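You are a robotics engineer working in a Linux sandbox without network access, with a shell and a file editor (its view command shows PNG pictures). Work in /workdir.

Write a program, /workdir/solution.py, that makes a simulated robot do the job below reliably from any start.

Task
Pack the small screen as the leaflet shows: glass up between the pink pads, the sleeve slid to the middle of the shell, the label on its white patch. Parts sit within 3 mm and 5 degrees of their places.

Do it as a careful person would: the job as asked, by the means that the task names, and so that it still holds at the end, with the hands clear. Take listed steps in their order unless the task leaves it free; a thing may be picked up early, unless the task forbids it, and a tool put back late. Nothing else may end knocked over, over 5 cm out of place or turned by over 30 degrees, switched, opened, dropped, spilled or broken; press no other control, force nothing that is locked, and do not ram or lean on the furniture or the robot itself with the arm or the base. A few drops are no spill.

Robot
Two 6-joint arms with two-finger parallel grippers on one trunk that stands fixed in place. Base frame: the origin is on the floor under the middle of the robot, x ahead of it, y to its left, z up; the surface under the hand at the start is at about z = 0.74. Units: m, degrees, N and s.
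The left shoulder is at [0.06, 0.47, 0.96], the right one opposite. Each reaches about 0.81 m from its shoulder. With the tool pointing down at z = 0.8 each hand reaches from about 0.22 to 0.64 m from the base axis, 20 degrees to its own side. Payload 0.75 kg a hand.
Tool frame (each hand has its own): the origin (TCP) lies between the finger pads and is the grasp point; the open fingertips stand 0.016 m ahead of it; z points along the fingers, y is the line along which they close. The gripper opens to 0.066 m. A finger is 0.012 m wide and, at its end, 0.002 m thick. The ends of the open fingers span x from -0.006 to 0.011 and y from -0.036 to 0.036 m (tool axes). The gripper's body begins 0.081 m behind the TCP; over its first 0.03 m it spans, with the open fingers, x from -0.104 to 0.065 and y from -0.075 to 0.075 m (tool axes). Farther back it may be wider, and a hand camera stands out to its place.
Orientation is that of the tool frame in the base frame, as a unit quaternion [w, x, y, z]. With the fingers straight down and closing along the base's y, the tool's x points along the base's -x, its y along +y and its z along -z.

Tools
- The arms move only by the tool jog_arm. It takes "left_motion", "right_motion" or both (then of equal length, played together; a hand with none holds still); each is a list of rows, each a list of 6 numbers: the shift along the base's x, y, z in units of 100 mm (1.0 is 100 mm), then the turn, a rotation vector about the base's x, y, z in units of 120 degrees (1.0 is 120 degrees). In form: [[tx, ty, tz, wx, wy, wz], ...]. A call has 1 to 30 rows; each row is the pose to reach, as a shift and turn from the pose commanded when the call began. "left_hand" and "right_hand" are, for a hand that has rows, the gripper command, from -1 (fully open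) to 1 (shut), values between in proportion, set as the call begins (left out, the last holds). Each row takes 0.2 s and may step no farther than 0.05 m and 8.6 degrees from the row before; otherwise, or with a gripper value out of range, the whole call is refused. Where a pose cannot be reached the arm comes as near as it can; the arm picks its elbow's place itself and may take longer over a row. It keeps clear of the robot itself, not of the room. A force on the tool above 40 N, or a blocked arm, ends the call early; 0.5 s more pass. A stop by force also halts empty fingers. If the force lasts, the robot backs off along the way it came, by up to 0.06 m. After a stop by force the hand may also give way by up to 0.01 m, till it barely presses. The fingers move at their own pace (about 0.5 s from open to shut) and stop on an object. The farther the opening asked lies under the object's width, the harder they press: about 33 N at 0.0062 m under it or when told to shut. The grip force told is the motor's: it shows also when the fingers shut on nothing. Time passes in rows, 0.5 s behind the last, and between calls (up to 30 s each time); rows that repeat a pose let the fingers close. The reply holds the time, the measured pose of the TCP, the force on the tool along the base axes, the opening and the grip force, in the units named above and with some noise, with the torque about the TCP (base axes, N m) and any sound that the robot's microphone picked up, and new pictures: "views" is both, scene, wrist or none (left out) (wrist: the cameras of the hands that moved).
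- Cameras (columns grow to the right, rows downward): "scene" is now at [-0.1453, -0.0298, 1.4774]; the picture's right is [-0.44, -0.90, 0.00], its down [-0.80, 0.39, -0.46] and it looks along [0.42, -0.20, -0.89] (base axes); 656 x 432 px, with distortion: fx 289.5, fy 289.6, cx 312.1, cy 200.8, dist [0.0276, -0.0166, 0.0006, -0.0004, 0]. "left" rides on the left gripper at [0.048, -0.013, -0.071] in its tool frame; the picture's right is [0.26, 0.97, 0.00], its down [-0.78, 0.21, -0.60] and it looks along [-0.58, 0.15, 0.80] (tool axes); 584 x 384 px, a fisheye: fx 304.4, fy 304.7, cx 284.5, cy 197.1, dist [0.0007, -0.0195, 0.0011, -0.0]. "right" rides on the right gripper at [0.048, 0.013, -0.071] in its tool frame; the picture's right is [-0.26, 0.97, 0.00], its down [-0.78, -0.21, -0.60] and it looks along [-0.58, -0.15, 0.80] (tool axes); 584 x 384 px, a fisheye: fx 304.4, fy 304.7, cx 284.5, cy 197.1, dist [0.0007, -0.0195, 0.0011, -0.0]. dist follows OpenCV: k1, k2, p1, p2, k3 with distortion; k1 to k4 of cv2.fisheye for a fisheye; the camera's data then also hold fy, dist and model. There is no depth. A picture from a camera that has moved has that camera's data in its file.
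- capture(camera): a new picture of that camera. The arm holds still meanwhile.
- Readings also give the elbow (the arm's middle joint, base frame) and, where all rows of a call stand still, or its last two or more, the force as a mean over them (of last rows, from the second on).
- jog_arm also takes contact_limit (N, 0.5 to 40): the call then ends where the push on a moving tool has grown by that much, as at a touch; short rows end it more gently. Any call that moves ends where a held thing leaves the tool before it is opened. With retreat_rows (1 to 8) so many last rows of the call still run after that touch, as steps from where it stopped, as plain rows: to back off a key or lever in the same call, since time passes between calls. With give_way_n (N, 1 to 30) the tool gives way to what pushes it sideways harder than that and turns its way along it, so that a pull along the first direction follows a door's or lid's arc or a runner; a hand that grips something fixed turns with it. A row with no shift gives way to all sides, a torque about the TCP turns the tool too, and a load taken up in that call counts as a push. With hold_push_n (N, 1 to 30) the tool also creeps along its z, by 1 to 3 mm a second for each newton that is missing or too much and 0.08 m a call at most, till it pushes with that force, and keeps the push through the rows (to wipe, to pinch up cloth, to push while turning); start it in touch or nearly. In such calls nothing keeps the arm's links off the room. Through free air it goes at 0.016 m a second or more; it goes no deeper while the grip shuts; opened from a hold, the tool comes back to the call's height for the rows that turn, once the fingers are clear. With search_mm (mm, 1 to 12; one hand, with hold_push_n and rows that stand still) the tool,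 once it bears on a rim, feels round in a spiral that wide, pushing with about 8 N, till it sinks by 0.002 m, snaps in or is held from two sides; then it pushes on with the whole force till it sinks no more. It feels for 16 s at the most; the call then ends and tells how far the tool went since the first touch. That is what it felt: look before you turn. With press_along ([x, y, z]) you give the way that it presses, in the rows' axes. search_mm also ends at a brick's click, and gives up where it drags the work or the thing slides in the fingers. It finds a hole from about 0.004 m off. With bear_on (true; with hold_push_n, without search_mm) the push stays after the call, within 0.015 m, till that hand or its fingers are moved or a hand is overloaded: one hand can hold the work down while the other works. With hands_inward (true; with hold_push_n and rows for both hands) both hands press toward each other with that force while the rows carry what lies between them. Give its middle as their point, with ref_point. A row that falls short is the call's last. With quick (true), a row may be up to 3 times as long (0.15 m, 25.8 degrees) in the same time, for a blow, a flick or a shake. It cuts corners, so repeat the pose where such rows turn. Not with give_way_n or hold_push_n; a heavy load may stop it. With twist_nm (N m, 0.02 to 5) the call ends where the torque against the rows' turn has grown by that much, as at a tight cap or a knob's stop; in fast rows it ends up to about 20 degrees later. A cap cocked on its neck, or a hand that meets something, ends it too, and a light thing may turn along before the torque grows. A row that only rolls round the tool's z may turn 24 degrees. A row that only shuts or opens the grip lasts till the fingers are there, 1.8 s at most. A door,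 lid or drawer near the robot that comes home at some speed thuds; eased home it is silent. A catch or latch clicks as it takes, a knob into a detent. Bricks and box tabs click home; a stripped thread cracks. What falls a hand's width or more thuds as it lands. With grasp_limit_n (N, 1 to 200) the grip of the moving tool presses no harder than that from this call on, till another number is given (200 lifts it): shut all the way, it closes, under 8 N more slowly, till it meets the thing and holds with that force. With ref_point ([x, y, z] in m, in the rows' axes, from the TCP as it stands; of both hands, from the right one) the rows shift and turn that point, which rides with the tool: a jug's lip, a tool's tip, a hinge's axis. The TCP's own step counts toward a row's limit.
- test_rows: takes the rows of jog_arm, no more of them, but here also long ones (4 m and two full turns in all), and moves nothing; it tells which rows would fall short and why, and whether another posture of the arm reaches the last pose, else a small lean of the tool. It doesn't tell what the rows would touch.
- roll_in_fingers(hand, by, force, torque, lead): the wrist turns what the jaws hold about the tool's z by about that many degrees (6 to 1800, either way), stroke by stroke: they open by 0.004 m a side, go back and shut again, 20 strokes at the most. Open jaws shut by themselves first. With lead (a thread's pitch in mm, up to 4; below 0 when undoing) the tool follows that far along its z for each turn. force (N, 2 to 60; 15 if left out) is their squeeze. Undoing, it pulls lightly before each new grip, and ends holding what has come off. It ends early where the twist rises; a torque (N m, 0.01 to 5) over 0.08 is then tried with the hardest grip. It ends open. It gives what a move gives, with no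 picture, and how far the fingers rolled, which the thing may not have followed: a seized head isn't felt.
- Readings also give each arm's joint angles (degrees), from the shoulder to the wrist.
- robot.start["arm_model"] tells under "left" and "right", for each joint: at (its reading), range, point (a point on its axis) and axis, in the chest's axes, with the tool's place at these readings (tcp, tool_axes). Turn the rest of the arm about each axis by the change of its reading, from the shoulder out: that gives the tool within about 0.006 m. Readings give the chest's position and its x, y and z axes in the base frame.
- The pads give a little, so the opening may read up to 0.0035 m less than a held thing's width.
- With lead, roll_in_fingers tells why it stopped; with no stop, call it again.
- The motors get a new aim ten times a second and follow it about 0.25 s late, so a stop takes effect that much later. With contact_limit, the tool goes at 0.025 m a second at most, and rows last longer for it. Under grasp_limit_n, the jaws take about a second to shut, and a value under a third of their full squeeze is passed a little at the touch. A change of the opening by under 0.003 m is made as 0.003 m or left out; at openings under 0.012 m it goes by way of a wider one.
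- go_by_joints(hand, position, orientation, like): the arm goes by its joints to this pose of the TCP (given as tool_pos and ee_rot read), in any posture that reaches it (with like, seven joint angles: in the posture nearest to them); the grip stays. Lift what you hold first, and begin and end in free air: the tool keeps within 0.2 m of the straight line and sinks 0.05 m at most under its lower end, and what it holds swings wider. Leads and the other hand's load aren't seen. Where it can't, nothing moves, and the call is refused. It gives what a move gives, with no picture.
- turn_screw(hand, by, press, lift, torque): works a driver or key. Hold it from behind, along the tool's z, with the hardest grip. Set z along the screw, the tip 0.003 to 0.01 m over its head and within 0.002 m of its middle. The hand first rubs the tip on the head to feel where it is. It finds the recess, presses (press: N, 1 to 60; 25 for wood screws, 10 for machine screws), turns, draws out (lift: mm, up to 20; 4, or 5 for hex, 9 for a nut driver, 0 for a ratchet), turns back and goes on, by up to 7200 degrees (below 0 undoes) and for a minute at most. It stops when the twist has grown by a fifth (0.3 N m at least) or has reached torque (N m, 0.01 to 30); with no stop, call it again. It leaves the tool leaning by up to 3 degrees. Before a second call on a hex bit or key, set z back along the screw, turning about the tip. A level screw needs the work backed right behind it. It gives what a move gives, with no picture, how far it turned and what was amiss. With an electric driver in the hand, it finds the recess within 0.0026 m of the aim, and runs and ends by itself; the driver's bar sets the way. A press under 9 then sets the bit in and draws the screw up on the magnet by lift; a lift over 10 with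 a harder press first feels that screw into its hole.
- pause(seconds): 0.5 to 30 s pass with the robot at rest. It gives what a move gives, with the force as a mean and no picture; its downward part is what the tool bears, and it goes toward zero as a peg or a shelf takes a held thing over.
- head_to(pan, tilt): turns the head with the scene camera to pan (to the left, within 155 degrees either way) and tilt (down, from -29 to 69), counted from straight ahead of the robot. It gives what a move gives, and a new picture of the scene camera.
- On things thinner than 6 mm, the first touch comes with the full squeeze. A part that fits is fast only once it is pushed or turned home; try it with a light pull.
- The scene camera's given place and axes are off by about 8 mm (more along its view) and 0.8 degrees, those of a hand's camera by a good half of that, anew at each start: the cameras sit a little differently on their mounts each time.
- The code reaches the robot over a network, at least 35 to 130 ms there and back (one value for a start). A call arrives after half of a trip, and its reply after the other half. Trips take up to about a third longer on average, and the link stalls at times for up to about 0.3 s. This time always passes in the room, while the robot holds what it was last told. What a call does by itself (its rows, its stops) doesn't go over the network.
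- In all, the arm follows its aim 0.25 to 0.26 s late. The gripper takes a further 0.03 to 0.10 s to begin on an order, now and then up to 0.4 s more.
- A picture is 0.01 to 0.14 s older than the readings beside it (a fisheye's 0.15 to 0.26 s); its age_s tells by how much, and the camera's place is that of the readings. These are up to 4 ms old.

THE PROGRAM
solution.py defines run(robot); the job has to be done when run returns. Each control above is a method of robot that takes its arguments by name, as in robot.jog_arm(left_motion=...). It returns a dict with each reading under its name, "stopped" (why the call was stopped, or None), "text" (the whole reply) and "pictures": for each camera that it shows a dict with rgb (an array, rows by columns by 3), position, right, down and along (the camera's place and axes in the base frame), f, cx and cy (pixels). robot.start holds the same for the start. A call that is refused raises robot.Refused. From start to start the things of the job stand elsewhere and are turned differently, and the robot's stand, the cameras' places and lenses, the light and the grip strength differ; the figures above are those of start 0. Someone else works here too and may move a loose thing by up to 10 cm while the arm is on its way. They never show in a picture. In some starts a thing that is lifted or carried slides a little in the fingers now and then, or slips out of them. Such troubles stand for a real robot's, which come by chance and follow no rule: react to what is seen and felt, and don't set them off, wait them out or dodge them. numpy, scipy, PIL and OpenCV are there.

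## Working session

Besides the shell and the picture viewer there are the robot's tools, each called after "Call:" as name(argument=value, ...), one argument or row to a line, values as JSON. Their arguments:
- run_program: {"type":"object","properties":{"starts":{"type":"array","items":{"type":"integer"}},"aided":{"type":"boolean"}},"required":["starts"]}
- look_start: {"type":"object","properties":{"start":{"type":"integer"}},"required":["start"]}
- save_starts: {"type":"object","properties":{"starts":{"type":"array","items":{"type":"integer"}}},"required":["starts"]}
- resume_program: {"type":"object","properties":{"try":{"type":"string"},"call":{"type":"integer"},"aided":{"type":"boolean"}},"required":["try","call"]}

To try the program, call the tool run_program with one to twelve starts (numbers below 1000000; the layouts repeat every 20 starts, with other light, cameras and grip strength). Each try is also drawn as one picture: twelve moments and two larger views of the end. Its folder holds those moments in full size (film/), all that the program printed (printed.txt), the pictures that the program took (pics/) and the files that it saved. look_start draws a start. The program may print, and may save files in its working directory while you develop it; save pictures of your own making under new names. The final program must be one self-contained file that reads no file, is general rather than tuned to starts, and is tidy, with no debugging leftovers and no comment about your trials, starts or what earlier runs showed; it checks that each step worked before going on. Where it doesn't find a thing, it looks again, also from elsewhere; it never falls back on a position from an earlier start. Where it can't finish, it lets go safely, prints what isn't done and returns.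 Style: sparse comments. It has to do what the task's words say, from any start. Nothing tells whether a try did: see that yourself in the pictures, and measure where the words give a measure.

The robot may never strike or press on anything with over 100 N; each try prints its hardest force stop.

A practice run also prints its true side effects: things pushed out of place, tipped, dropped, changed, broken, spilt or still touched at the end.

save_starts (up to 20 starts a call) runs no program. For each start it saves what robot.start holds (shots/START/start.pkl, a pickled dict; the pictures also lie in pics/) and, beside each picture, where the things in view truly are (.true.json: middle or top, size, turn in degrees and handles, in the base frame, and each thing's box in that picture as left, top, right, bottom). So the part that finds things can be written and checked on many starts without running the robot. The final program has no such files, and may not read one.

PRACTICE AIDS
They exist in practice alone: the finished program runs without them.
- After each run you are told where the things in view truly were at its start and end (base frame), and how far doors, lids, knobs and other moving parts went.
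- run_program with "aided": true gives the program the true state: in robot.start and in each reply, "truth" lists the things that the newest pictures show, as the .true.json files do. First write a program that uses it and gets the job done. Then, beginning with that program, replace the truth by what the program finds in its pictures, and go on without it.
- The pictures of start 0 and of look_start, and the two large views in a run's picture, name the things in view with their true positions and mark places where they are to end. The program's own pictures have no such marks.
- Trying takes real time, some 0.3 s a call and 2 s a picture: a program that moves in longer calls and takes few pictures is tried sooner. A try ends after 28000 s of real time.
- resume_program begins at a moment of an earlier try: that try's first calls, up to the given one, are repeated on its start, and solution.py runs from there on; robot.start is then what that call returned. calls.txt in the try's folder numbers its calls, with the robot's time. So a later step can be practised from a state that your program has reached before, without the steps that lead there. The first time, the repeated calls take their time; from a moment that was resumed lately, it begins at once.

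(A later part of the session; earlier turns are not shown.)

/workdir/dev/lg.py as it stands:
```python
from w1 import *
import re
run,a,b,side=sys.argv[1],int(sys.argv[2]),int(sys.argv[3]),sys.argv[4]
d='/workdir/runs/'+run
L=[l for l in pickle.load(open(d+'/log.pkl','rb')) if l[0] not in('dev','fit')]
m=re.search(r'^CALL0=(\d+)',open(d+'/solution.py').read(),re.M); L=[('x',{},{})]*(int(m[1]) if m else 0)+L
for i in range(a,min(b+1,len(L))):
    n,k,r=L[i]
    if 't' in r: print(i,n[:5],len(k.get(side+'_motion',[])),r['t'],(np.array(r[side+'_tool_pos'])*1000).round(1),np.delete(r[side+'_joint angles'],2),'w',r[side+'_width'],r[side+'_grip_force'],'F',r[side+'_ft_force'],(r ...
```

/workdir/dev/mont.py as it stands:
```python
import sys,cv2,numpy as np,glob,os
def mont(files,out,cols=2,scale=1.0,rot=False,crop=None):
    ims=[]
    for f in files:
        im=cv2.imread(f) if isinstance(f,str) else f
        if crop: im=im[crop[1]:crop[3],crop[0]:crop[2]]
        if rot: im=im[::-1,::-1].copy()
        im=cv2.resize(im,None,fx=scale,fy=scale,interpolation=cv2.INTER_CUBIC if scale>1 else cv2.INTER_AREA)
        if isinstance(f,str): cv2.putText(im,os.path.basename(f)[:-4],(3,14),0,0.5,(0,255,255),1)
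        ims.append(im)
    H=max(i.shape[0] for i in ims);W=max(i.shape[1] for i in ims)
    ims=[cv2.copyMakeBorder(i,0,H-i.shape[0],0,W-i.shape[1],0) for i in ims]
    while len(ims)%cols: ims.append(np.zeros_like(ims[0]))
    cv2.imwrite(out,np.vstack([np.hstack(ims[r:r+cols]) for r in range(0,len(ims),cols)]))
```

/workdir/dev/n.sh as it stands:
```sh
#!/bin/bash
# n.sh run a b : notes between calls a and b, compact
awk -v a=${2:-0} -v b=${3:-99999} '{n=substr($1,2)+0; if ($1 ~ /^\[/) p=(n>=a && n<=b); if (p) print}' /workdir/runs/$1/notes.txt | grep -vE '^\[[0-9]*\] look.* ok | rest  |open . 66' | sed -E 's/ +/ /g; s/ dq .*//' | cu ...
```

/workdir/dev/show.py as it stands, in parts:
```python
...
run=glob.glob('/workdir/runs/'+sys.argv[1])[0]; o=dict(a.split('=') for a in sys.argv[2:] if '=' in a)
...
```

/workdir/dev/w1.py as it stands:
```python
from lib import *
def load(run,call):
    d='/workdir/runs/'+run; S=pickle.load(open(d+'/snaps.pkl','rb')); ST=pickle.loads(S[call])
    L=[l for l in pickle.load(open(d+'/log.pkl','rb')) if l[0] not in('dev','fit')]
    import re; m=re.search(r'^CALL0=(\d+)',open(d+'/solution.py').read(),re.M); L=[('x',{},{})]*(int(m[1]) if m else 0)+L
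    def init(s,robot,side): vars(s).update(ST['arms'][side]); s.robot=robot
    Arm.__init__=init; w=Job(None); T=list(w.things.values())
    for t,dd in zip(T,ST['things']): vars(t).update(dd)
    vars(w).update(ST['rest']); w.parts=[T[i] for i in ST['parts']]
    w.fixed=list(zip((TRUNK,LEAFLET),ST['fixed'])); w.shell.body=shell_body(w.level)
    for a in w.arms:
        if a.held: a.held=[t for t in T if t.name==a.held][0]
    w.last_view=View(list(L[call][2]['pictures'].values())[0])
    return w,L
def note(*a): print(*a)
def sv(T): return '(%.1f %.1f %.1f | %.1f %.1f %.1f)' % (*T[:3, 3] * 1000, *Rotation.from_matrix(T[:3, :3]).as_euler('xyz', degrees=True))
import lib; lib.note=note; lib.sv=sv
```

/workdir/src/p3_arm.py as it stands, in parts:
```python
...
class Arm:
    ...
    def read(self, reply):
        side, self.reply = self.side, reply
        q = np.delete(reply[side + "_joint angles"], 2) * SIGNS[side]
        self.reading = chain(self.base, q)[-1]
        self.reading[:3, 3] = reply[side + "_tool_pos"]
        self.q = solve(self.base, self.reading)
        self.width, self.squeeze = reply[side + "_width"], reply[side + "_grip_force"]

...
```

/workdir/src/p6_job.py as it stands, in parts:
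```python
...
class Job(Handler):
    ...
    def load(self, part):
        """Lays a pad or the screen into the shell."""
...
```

Call:
run_program(
  starts=[20,24,26,31],
)

```text
start 20: the program ran to its end; ended at 797 s after 434 calls; force stops 0; side effects: none; picture: runs/041_start20/film.png
truly, at the start (base frame, m): moulded screen shell middle [0.388, -0.142, 0.747], turned -178.0 degrees; foam pad middle [0.439, 0.03, 0.756], turned 17.0 degrees; small phone screen middle [0.41, 0.121, 0.756], turned 17.0 degrees; foam pad middle [0.382, 0.212, 0.756], turned 17.0 degrees; card sleeve middle [0.432, -0.275, 0.749], turned -21.0 degrees; sleeve label middle [0.295, -0.397, 0.785], turned 20.0 degrees; label block middle [0.32, -0.388, 0.762], turned -70.0 degrees; ribbed pad rest middle [0.41, 0.121, 0.747], turned -73.0 degrees; sleeve leaflet middle [0.68, -0.004, 0.873], turned -80.0 degrees
truly, at the end (base frame, m): moulded screen shell middle [0.355, -0.093, 0.748], turned 116.0 degrees; foam pad middle [0.355, -0.092, 0.752], turned -64.0 degrees; card sleeve middle [0.356, -0.093, 0.749], turned 117.0 degrees; sleeve label middle [0.295, -0.397, 0.785], turned 20.0 degrees; label block middle [0.32, -0.388, 0.762], turned -70.0 degrees; ribbed pad rest middle [0.41, 0.121, 0.747], turned -73.0 degrees
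TROUBLE the left arm was stopped: stopped in row 17 (left hand): the held thing left the tool; the commanded pose is now the measured one
TROUBLE the right arm was stopped: out of reach
TROUBLE the right arm was stopped: out of reach
TROUBLE the right arm was stopped: out of reach
TROUBLE the right arm was stopped: out of reach
TROUBLE the right arm was stopped: out of reach
TROUBLE the right arm was stopped: out of reach
TROUBLE the right arm was stopped: out of reach
TROUBLE the right arm was stopped: out of reach
TROUBLE the right arm was stopped: out of reach
TROUBLE the right arm was stopped: out of reach
Stopped: the right arm was stopped: out of reach. Not done: bringing the label to its patch, laying the label down, pressing the label on, checking the sleeve, checking the label.

start 24: the program ran to its end; ended at 2429 s after 1087 calls; force stops 0; side effects: none; picture: runs/041_start24/film.png
truly, at the start (base frame, m): moulded screen shell middle [0.437, -0.071, 0.747], turned -48.0 degrees; foam pad middle [0.436, 0.07, 0.756], turned 12.0 degrees; small phone screen middle [0.416, 0.163, 0.756], turned 12.0 degrees; foam pad middle [0.395, 0.255, 0.756], turned 12.0 degrees; card sleeve middle [0.284, -0.12, 0.749], turned -118.0 degrees; sleeve label middle [0.31, -0.373, 0.785], turned -10.0 degrees; label block middle [0.337, -0.377, 0.762], turned -100.0 degrees; ribbed pad rest middle [0.416, 0.163, 0.747], turned -78.0 degrees; sleeve leaflet middle [0.672, -0.158, 0.873], turned -77.0 degrees
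truly, at the end (base frame, m): moulded screen shell middle [0.356, -0.057, 0.748], turned 120.0 degrees; foam pad middle [0.355, -0.056, 0.752], turned -60.0 degrees; card sleeve middle [0.356, -0.057, 0.749], turned 120.0 degrees; sleeve label middle [0.278, -0.365, 0.743], turned -10.0 degrees; label block middle [0.337, -0.377, 0.762], turned -100.0 degrees; ribbed pad rest middle [0.416, 0.163, 0.747], turned -78.0 degrees
TROUBLE the label does not show over its patch
TROUBLE the label does not show over its patch
TROUBLE the label does not show over its patch
TROUBLE the label does not show over its patch
TROUBLE the label does not show over its patch
TROUBLE the label does not show over its patch
TROUBLE the label does not show over its patch
TROUBLE the label does not show over its patch
TROUBLE the label does not show over its patch
TROUBLE the label does not show over its patch
Stopped: the label does not show over its patch. Not done: bringing the label to its patch, laying the label down, pressing the label on, checking the sleeve, checking the label.

start 26: the program ran to its end; ended at 726 s after 437 calls; force stops 0; side effects: none; picture: runs/041_start26/film.png
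truly, at the start (base frame, m): moulded screen shell middle [0.348, -0.098, 0.747], turned 144.0 degrees; foam pad middle [0.326, 0.077, 0.756], turned -14.0 degrees; small phone screen middle [0.349, 0.17, 0.756], turned -14.0 degrees; foam pad middle [0.372, 0.262, 0.756], turned -14.0 degrees; card sleeve middle [0.454, -0.276, 0.749], turned -82.0 degrees; sleeve label middle [0.307, -0.394, 0.785], turned 1.0 degrees; label block middle [0.334, -0.393, 0.762], turned -89.0 degrees; ribbed pad rest middle [0.349, 0.17, 0.747], turned -104.0 degrees; sleeve leaflet middle [0.614, -0.058, 0.873], turned -92.0 degrees
truly, at the end (base frame, m): moulded screen shell middle [0.346, -0.175, 0.748], turned -65.0 degrees; foam pad middle [0.346, -0.176, 0.752], turned 115.0 degrees; card sleeve middle [0.346, -0.175, 0.749], turned 115.0 degrees; sleeve label middle [0.348, -0.175, 0.757], turned 115.0 degrees; label block middle [0.334, -0.393, 0.762], turned -89.0 degrees; ribbed pad rest middle [0.349, 0.17, 0.747], turned -104.0 degrees
label (0.0 -2.0 0.0 | 0.0 0.0 -0.0)

start 31: the program ran to its end; ended at 620 s after 378 calls; force stops 0; side effects: none; picture: runs/041_start31/film.png
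truly, at the start (base frame, m): moulded screen shell middle [0.34, -0.211, 0.747], turned -145.0 degrees; foam pad middle [0.323, 0.018, 0.756], turned -14.0 degrees; small phone screen middle [0.347, 0.11, 0.756], turned -14.0 degrees; foam pad middle [0.37, 0.202, 0.756], turned -14.0 degrees; card sleeve middle [0.48, -0.356, 0.749], turned 124.0 degrees; sleeve label middle [0.331, -0.468, 0.785], turned -11.0 degrees; ribbed pad rest middle [0.347, 0.11, 0.747], turned -104.0 degrees; sleeve leaflet middle [0.586, -0.07, 0.873], turned -89.0 degrees; label block middle [0.357, -0.473, 0.762], turned -101.0 degrees
truly, at the end (base frame, m): moulded screen shell middle [0.281, -0.123, 0.748], turned 110.0 degrees; foam pad middle [0.282, -0.123, 0.752], turned 110.0 degrees; card sleeve middle [0.283, -0.126, 0.749], turned -70.0 degrees; sleeve label middle [0.331, -0.468, 0.785], turned -11.0 degrees; label block middle [0.357, -0.473, 0.762], turned -101.0 degrees; ribbed pad rest middle [0.347, 0.11, 0.747], turned -104.0 degrees
TROUBLE the hands have no room to slide the sleeve
TROUBLE the hands have no room to slide the sleeve
TROUBLE the hands have no room to slide the sleeve
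TROUBLE the hands have no room to slide the sleeve
TROUBLE the hands have no room to slide the sleeve
TROUBLE the hands have no room to slide the sleeve
TROUBLE the hands have no room to slide the sleeve
TROUBLE the hands have no room to slide the sleeve
TROUBLE the hands have no room to slide the sleeve
TROUBLE the hands have no room to slide the sleeve
Stopped: the hands have no room to slide the sleeve. Not done: sliding the sleeve on, bringing the label to its patch, laying the label down, pressing the label on, checking the sleeve, checking the label.
```

```bash
cd /workdir; n=$(grep -m1 "pinch" runs/041_start24/notes.txt | tr -d '[]' | cut -d' ' -f1); dev/n.sh 041_start24 $n $((n+32)) | cut -c1-120; echo; n=$(grep -m1 "pinch" runs/041_start20/notes.txt | tr -d '[]' | cut -d' ' -f1); dev/n.sh 041_start20 $n $((n+12)); cd dev;  python - <<'EOF'
import pickle
L=[l for l in pickle.load(open('/workdir/runs/041_start20/log.pkl','rb')) if l[0] not in('dev','fit')]
for i,l in enumerate(L):
    t=l[2].get('text','')
    if 'out of reach' in t: print(i,t[t.index('out of reach'):][:220],l[2]['right_joint angles'],l[2]['right_tool_pos']); break
EOF
```

```text
[245] r block q 1.00 n 228 d 216 chi 0.7 inn (-0.4 -0.0 0.3 | 0.3 0.1 -0.0) (331.8 -381.8 740.0 | 0.0 0.0 -10.4)
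[245] pinch (65, 0, -90)
[246] open r 34.0 -> 33.9 f 0.1 moved [-1.15 0.78 -0.12]
[249] r block q 0.94 n 186 d 193 chi 0.5 inn (-0.4 0.3 0.5 | 0.1 0.1 0.0) (331.6 -381.7 740.0 | 0.0 0.0 -10.4)
[251] r block q 0.92 n 161 d 169 chi 1.0 inn (0.0 -0.2 -0.2 | 0.2 0.1 0.0) (331.7 -381.7 740.0 | 0.0 0.0 -10.4)
[255] settle r 3 off (-0.4 -0.3 -0.6 | -0.1 -0.4 0.3)
[257] open r 0.0 -> 0.0 f 0.0 moved [ 0.07 -0.11 0.14]
[259] lay 40 (30, 0)
[263] r sleeve q 1.00 n 86 d 136 chi 1.1 inn (0.4 -0.0 -0.1 | -0.0 0.1 0.3) (352.9 -61.5 740.0 | -0.0 -0.0 -61.1)
[267] l sleeve q 1.00 n 121 d 210 chi 0.5 inn (0.4 -0.1 -0.1 | -0.1 0.2 0.0) (352.9 -61.5 740.0 | -0.0 -0.0 -61.1)
[268] label q 0.00 n 148 (-8.0 7.6 -0.0 | 0.0 0.0 6.0)
[268] label q 0.00 n 148 (-8.0 7.6 -0.0 | 0.0 0.0 6.0)
[274] l sleeve q 0.99 n 100 d 203 chi 1.8 inn (0.8 0.1 -0.7 | -0.4 0.0 0.0) (353.0 -61.6 740.0 | -0.0 -0.0 -61.1)
[275] label q 0.00 n 156 (-8.0 -1.5 0.0 | -0.0 0.0 -3.0)
[275] label q 0.00 n 156 (-8.0 -1.5 0.0 | -0.0 0.0 -3.0)

[295] r block q 0.97 n 230 d 220 chi 1.0 inn (-0.1 -0.1 0.4 | 0.1 -0.2 0.0) (318.9 -387.2 740.0 | 0.0 -0.0 20.4)
[295] pinch (60, -20, 90)
[296] open r 34.0 -> 34.0 f 0.0 moved [-0.2 0.55 -0.46]
[298] r block q 0.99 n 171 d 201 chi 0.3 inn (-0.3 0.0 -0.0 | 0.1 -0.0 -0.1) (318.8 -387.2 740.0 | 0.0 -0.0 20.4)
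[300] TROUBLE the right arm was stopped: out of reach
[305] l shell q 1.00 n 47 d 201 chi 1.2 inn (0.1 -0.1 0.5 | 0.5 0.6 0.2) (353.6 -92.4 740.9 | 0.0 -0.0 -63.5)
[305] l sleeve q 1.00 n 132 d 202 chi 3.4 inn (0.3 0.2 -0.3 | -0.4 -0.5 -0.4) (353.7 -92.3 740.0 | -0.0 -0.0 -63.3)
299 out of reach, approached as far as the arm can: row 1 (row 1: the arm would meet the robot's body; short by 0.005 m and 1.0 degrees)
right joints allow a turn about the tool's z of: [10.0, -140.0]
chest position: [0.0001 [-22.3, -7.6, 0.0, 161.4, 66.9, 37.9, -15.7] [0.2678, -0.4335, 0.8333]
```

```bash
cd /workdir/dev; python lg.py 041_start24 252 262 right; grep -nE "^ *(25[4-9]|26[0-2])\b" ../runs/041_start24/calls.txt | cut -c1-200; python show.py 041_start24 251 263 267 raw s=0.9 c=3 g=0.7; grep -n "block\|TROUBLE" ../runs/041_start24/notes.txt | sed -n '/pinch/,$p' | head -3
```

```text
252 jog_a 9 438.3 [ 283.4 -365.5  799.1] [ 38.    1.3 155.5 -69.2  17.2  31.4] w 0.0339 0.0 F [-1.7, -0.4, 0.6] 
253 jog_a 2 439.4 [ 283.9 -365.3  799.4] [ 38.    1.3 155.5 -69.6  17.2  31.8] w 0.0339 0.1 F [1.2, 1.5, -0.2] 
254 jog_a 2 440.5 [ 283.9 -365.3  799.4] [ 38.    1.3 155.5 -69.7  17.1  31.8] w 0.0339 0.1 F [1.6, 1.6, -0.1] 
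255 jog_a 2 441.5 [ 282.4 -366.5  799.8] [ 37.9   0.9 155.9 -69.7  17.   32. ] w 0.0339 0.1 F [1.6, 1.6, -1.9] 
256 jog_a 1 442.9 [ 281.9 -366.8  799.6] [ 37.9   0.9 155.9 -69.2  17.2  31.1] w 0.0 0.0 F [-1.1, 0.2, 0.6] 
257 pause 0 445.6 [ 282.5 -366.5  799.9] [ 37.9   0.9 155.9 -69.3  17.2  31.1] w 0.0 0.0 F [-1.1, -0.3, 0.8] 
258 jog_a 20 450.2 [ 298.6 -366.9  827.9] [ 36.   -4.8 152.6 -50.7  21.6   9.4] w 0.0 0.0 F [-0.6, 0.1, -2.2] 
259 jog_a 18 454.5 [ 310.7 -368.8  849.4] [ 32.9  -8.8 150.  -39.   24.1  -5.9] w 0.0 0.1 F [-0.8, -0.2, -2.6] 
260 jog_a 20 459.3 [ 333.1 -267.2  838.4] [ 38.1   9.3 124.9  -4.   40.8  50.4] w 0.0 0.0 F [-2.5, -1.6, 0.8] 
261 jog_a 20 463.9 [ 354.5 -149.4  823. ] [ 35.   28.  103.2  36.1  52.8 113.1] w 0.0 0.0 F [-3.0, -2.5, 0.1] 
262 jog_a 17 468.0 [367.6 -72.8 809.5] [ 34.7  40.5  94.7  65.3  56.8 149.1] w 0.0 0.1 F [-2.5, -1.6, 1.7] 
254:254 440.5 s jog_arm
255:255 441.5 s jog_arm
256:256 442.9 s jog_arm
257:257 445.6 s pause
258:258 450.2 s jog_arm
259:259 454.5 s jog_arm
260:260 459.3 s jog_arm
261:261 463.9 s jog_arm
262:262 468.0 s jog_arm
[251, 263, 267]
```

View /workdir/v/a.png

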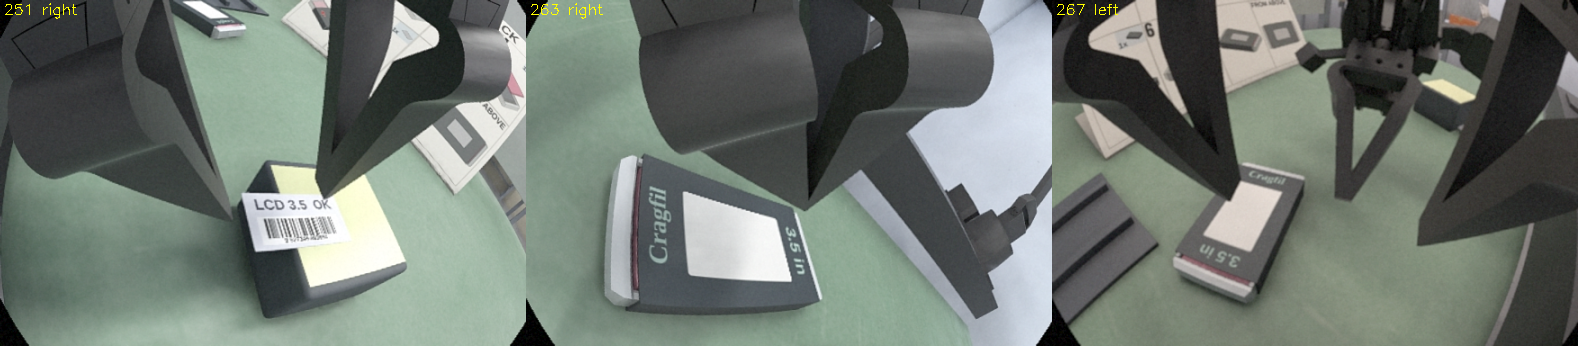

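```bash
cd /workdir; n=$(grep -m1 "\] line" runs/041_start31/notes.txt | tr -d '[]' | cut -d' ' -f1); m=$(grep -m1 "TROUBLE" runs/041_start31/notes.txt | tr -d '[]' | cut -d' ' -f1); dev/n.sh 041_start31 $n $m | grep -vE 'sink|open|settle|block|load' | tail -36; for r in 20 24 26; do grep -E "\] (offset|line)" runs/041_start$r/notes.txt | cut -c1-100; done
```

```text
[274] l shell q 0.81 n 102 d 220 chi 20.1 inn (1.7 0.4 -0.9 | 0.8 1.1 0.7) (322.2 -232.4 740.0 | -0.0 0.0 -69.9)
[274] line (118.2 -3.0 0.0 | -0.0 0.0 0.2) 13.43439919980962 3.168926687902461
[279] r sleeve q 0.88 n 182 d 151 chi 1.7 inn (0.4 -0.2 -0.4 | 0.3 -0.1 -0.0) (284.6 -120.3 740.0 | 0.0 -0.0 -70.0)
[281] r shell q 0.95 n 78 d 209 chi 6.1 inn (-2.5 0.1 1.0 | -0.0 -0.3 0.0) (322.0 -232.3 740.0 | -0.0 0.0 -69.9)
[281] r sleeve q 0.90 n 182 d 129 chi 2.2 inn (0.5 0.0 -0.4 | 0.1 -0.2 0.0) (284.5 -120.4 740.0 | 0.0 -0.0 -70.0)
[289] r shell q 1.00 n 66 d 199 chi 2.4 inn (-1.7 -0.2 0.8 | 0.1 -0.2 -0.1) (322.0 -232.3 740.0 | -0.0 0.0 -69.9)
[297] r shell q 0.94 n 80 d 210 chi 2.9 inn (-1.7 0.3 0.7 | 0.1 -0.1 0.1) (322.0 -232.2 740.0 | -0.0 0.0 -69.9)
[297] r sleeve q 0.89 n 182 d 132 chi 2.1 inn (0.8 0.7 -0.5 | 0.4 -0.2 -0.0) (282.0 -121.5 740.0 | 0.0 -0.0 -69.6)
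[302] l sleeve q 0.88 n 118 d 187 chi 4.0 inn (-0.6 -0.2 -0.4 | -0.0 -0.0 -0.1) (281.7 -121.1 740.0 | 0.0 -0.0 -69.6)
[302] l shell q 0.77 n 102 d 221 chi 12.2 inn (1.0 0.4 -1.3 | 0.8 0.7 0.4) (322.2 -232.4 740.0 | -0.0 0.1 -69.8)
[302] line (118.4 -1.0 0.0 | -0.0 0.1 -0.2) 13.614992372783624 0.703412853392792
[302] offset (118.4 -1.0 0.0 | -0.0 0.1 -0.2)
[302] lane (-118.4 1.0 0.0 | 0.0 -0.1 -0.2) (34.0 -0.0 18.6 | 180.0 20.0 -0.0) (-62.3 0.0 4.9 | 180.0 -20.0 -0.0)
[304] l shell q 0.95 n 61 d 265 chi 1.6 inn (-1.4 -0.5 0.5 | 0.6 0.1 -0.2) (322.1 -232.4 740.0 | -0.0 0.1 -69.9)
[304] l sleeve q 0.87 n 182 d 176 chi 1.6 inn (0.2 0.3 -0.2 | -0.3 0.1 -0.1) (282.0 -121.1 740.0 | 0.0 -0.0 -69.6)
[307] press (-1.0 -1.4 -0.1 | -0.0 0.2 0.3) [-2.1, 2.9, 2.8]
[309] r shell q 1.00 n 44 d 160 chi 5.3 inn (-1.4 0.0 0.1 | -0.3 -0.4 -0.0) (322.7 -232.0 740.0 | -0.0 0.1 -69.9)
[315] lane (-118.3 1.1 0.1 | 0.0 -0.1 -0.2)
[316] push 100 (-101.3 -1.4 -1.4 | -0.0 0.1 -0.5) holder (0.0 -0.0 -0.0 | 0.0 0.0 0.0) [0.5, -0.9, 0.6] [-0.5, 2.3, 4.9]
[317] push 85 (-85.9 -2.5 -0.8 | -0.2 0.2 -0.2) holder (-0.1 -0.0 0.0 | 0.0 0.0 0.0) [0.8, -1.1, -2.0] [-0.4, 2.8, 4.8]
[318] push 65 (-65.8 -4.2 1.3 | -0.9 -0.0 -0.1) holder (-0.1 -0.0 -0.0 | 0.0 0.0 0.0) [1.1, 0.2, -0.9] [-0.4, 2.6, 5.0]
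[319] push 45 (-45.8 -2.7 -0.2 | -0.3 0.0 -0.2) holder (-0.2 -0.0 0.0 | 0.0 0.0 0.0) [-2.6, -2.4, 1.4] [-0.5, 1.8, 4.5]
[320] push 25 (-26.2 -2.4 -0.1 | -0.3 0.3 -0.3) holder (-0.2 -0.0 0.0 | 0.0 0.0 0.0) [-1.7, -2.0, 1.8] [-1.0, 1.1, 4.5]
[321] push 12 (-12.5 -2.0 0.4 | -0.2 -0.1 -0.3) holder (-0.2 -0.0 -0.0 | 0.0 0.0 0.0) [-0.8, -1.9, 0.6] [-1.1, 1.4, 4.7]
[322] nudge (-9.1 -0.1 0.6 | 0.0 -0.1 0.0) holder (-0.2 -0.0 -0.0 | 0.0 0.0 0.0)
[323] nudge (-6.4 -1.2 0.3 | -0.0 0.1 0.0) holder (-0.2 -0.0 -0.0 | 0.0 0.0 0.0)
[324] nudge (-3.6 -2.2 0.5 | -0.3 0.0 -0.3) holder (-0.2 -0.0 -0.0 | 0.0 0.0 0.0)
[325] nudge (-1.2 -0.7 -0.1 | -0.1 0.1 0.0) holder (-0.3 -0.0 -0.0 | 0.0 0.0 0.0)
[326] nudge (-1.2 -0.2 -0.4 | 0.1 0.2 -0.1) holder (-0.3 -0.0 -0.0 | 0.0 0.0 0.0)
[327] nudge (1.1 -0.6 0.7 | -0.1 -0.2 -0.1) holder (-0.4 -0.0 0.0 | 0.0 0.0 0.0)
[336] r shell q 0.93 n 45 d 211 chi 2.5 inn (2.3 -0.3 3.0 | 0.1 -3.1 -0.3) (282.5 -117.7 740.6 | -0.0 0.0 109.9)
[336] r sleeve q 1.00 n 177 d 214 chi 5.1 inn (0.7 0.0 -1.6 | 0.6 0.2 0.2) (282.2 -121.9 739.9 | 0.0 0.0 -69.4)
[338] r sleeve q 1.00 n 153 d 193 chi 1.8 inn (0.2 0.3 -0.8 | 0.4 0.0 -0.1) (282.2 -122.0 739.9 | 0.0 0.0 -69.4)
[338] r shell q 0.91 n 46 d 190 chi 2.5 inn (-2.4 -0.4 1.0 | -0.1 -0.5 -0.4) (280.8 -118.6 740.9 | 0.0 -0.0 -69.7)
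[338] offset (-3.7 -0.1 1.0 | -0.0 -0.0 -0.3)
[338] TROUBLE the hands have no room to slide the sleeve
[197] line (-221.4 222.7 0.0 | -0.0 -0.0 -42.5) 221.56280472170695 -46.844085316015516
[225] line (-114.6 -2.7 0.0 | -0.0 -0.0 0.1) 9.824415947675531 2.5666796307568642
[253] line (-116.4 1.5 0.0 | -0.0 -0.0 0.0) 11.557989689355223 -1.568641885277704
[253] offset (-116.4 1.5 0.0 | -0.0 -0.0 0.0)
[287] offset (0.1 -0.1 0.9 | 0.0 -0.0 -0.2)
[176] line (-150.5 -65.9 0.2 | 0.0 0.0 58.1) 53.267519710965836 -52.32003431661543
[203] line (-117.1 -0.4 0.1 | -0.0 0.0 -0.2) 12.318292829590565 0.6703523641425392
[203] offset (-117.1 -0.4 0.1 | -0.0 0.0 -0.2)
[237] offset (-0.6 0.2 0.8 | 0.0 -0.0 0.1)
[228] line (-228.4 -123.6 0.0 | -0.0 -0.0 16.2) 150.90993897956113 68.35359776080385
[264] line (-116.5 -1.1 0.0 | -0.0 0.0 -0.2) 11.6648137710978 1.3803948862325968
[264] offset (-116.5 -1.1 0.0 | -0.0 0.0 -0.2)
[300] offset (-0.1 0.2 0.9 | 0.0 -0.0 -0.0)
[428] offset (-0.3 0.4 1.4 | 0.0 -0.1 -0.3)
```

```bash
cd /workdir; n=$(grep -m1 "pinch" runs/041_start26/notes.txt | tr -d '[]' | cut -d' ' -f1); dev/n.sh 041_start26 $n 9999 | grep -E 'pinch|lay|label|read|end|laid|dab|open r|sight right' | cut -c1-100 | head -24; cd dev;  python - <<'EOF'
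import re,subprocess
t=open('/workdir/runs/041_start26/notes.txt').read()
e=[int(n) for n in re.findall(r'\[(\d+)\] end',t)]; d=[int(n) for n in re.findall(r'\[(\d+)\] dab',t)]; r=[int(n) for n in re.findall(r'\[(\d+)\] read',t)]
subprocess.run(['python','show.py','041_start26',*map(str,[e[1]+1,e[3]+1,d[0]+1,d[0]+4,r[-1]]),'raw','s=1.5','c=5','crop=190,150,400,384'])
EOF
```

```text
[308] pinch (65, 20, -90)
[309] open r 34.0 -> 34.0 f 0.1 moved [-0.47 0.5 -0.03]
[320] open r 0.0 -> 0.0 f 10.1 moved [4.84 3.07 3.98]
[322] lay 50 (40, 0)
[331] label q 0.90 n 174 (3.0 -3.2 0.0 | -0.8 -0.4 0.2)
[335] sight right q 1.00 n 71 (-0.0 -0.0 -0.0 | -0.1 -0.0 0.0)
[336] read 0.94 (0.5 0.7 -0.0 | 0.0 0.0 1.0)
[341] end (24.8 0.2 5.3 | 0.7 50.0 -0.1)
[343] read 0.94 (-0.5 0.4 -0.0 | 0.0 0.0 -1.0)
[354] end (25.2 -0.7 3.5 | 0.1 50.9 0.7)
[356] read 0.93 (-0.5 0.0 0.0 | -0.0 0.0 -0.0)
[362] end (25.4 -0.1 0.9 | 1.1 50.4 0.2)
[364] read 0.94 (-0.5 -0.0 -0.0 | -0.0 0.0 0.0)
[367] end (25.7 0.3 -1.3 | 0.3 50.4 -0.3)
[369] read 0.95 (-0.5 0.4 -0.0 | 0.0 0.0 -1.0)
[383] laid (0.5 0.4 -0.6 | -0.1 0.6 0.7)
[386] dab (19.3 -0.5 1.7 | -0.2 -0.6 0.1) [-1.8, 2.7, 3.5]
[388] open r 13.0 -> 13.0 f 0.1 moved [-1. 0.34 0.52]
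[406] open r 13.0 -> 13.0 f 0.2 moved [0.58 0.1 0.03]
[408] dab (20.6 1.9 -0.3 | 0.4 0.1 -0.1) [-2.5, -2.1, 7.3]
[411] dab (11.6 0.5 -0.1 | 0.4 0.2 0.0) [-2.0, -1.7, 2.3]
[414] dab (2.9 0.6 -0.4 | 0.3 -0.1 -0.1) [0.8, -1.5, 2.9]
[417] dab (-9.8 0.9 -0.1 | 0.5 0.2 0.1) [-1.5, -2.9, 1.1]
[420] dab (-19.2 0.1 -0.2 | 0.4 -0.1 0.1) [-1.5, -1.6, 3.7]
[355, 368, 387, 390, 432]
```

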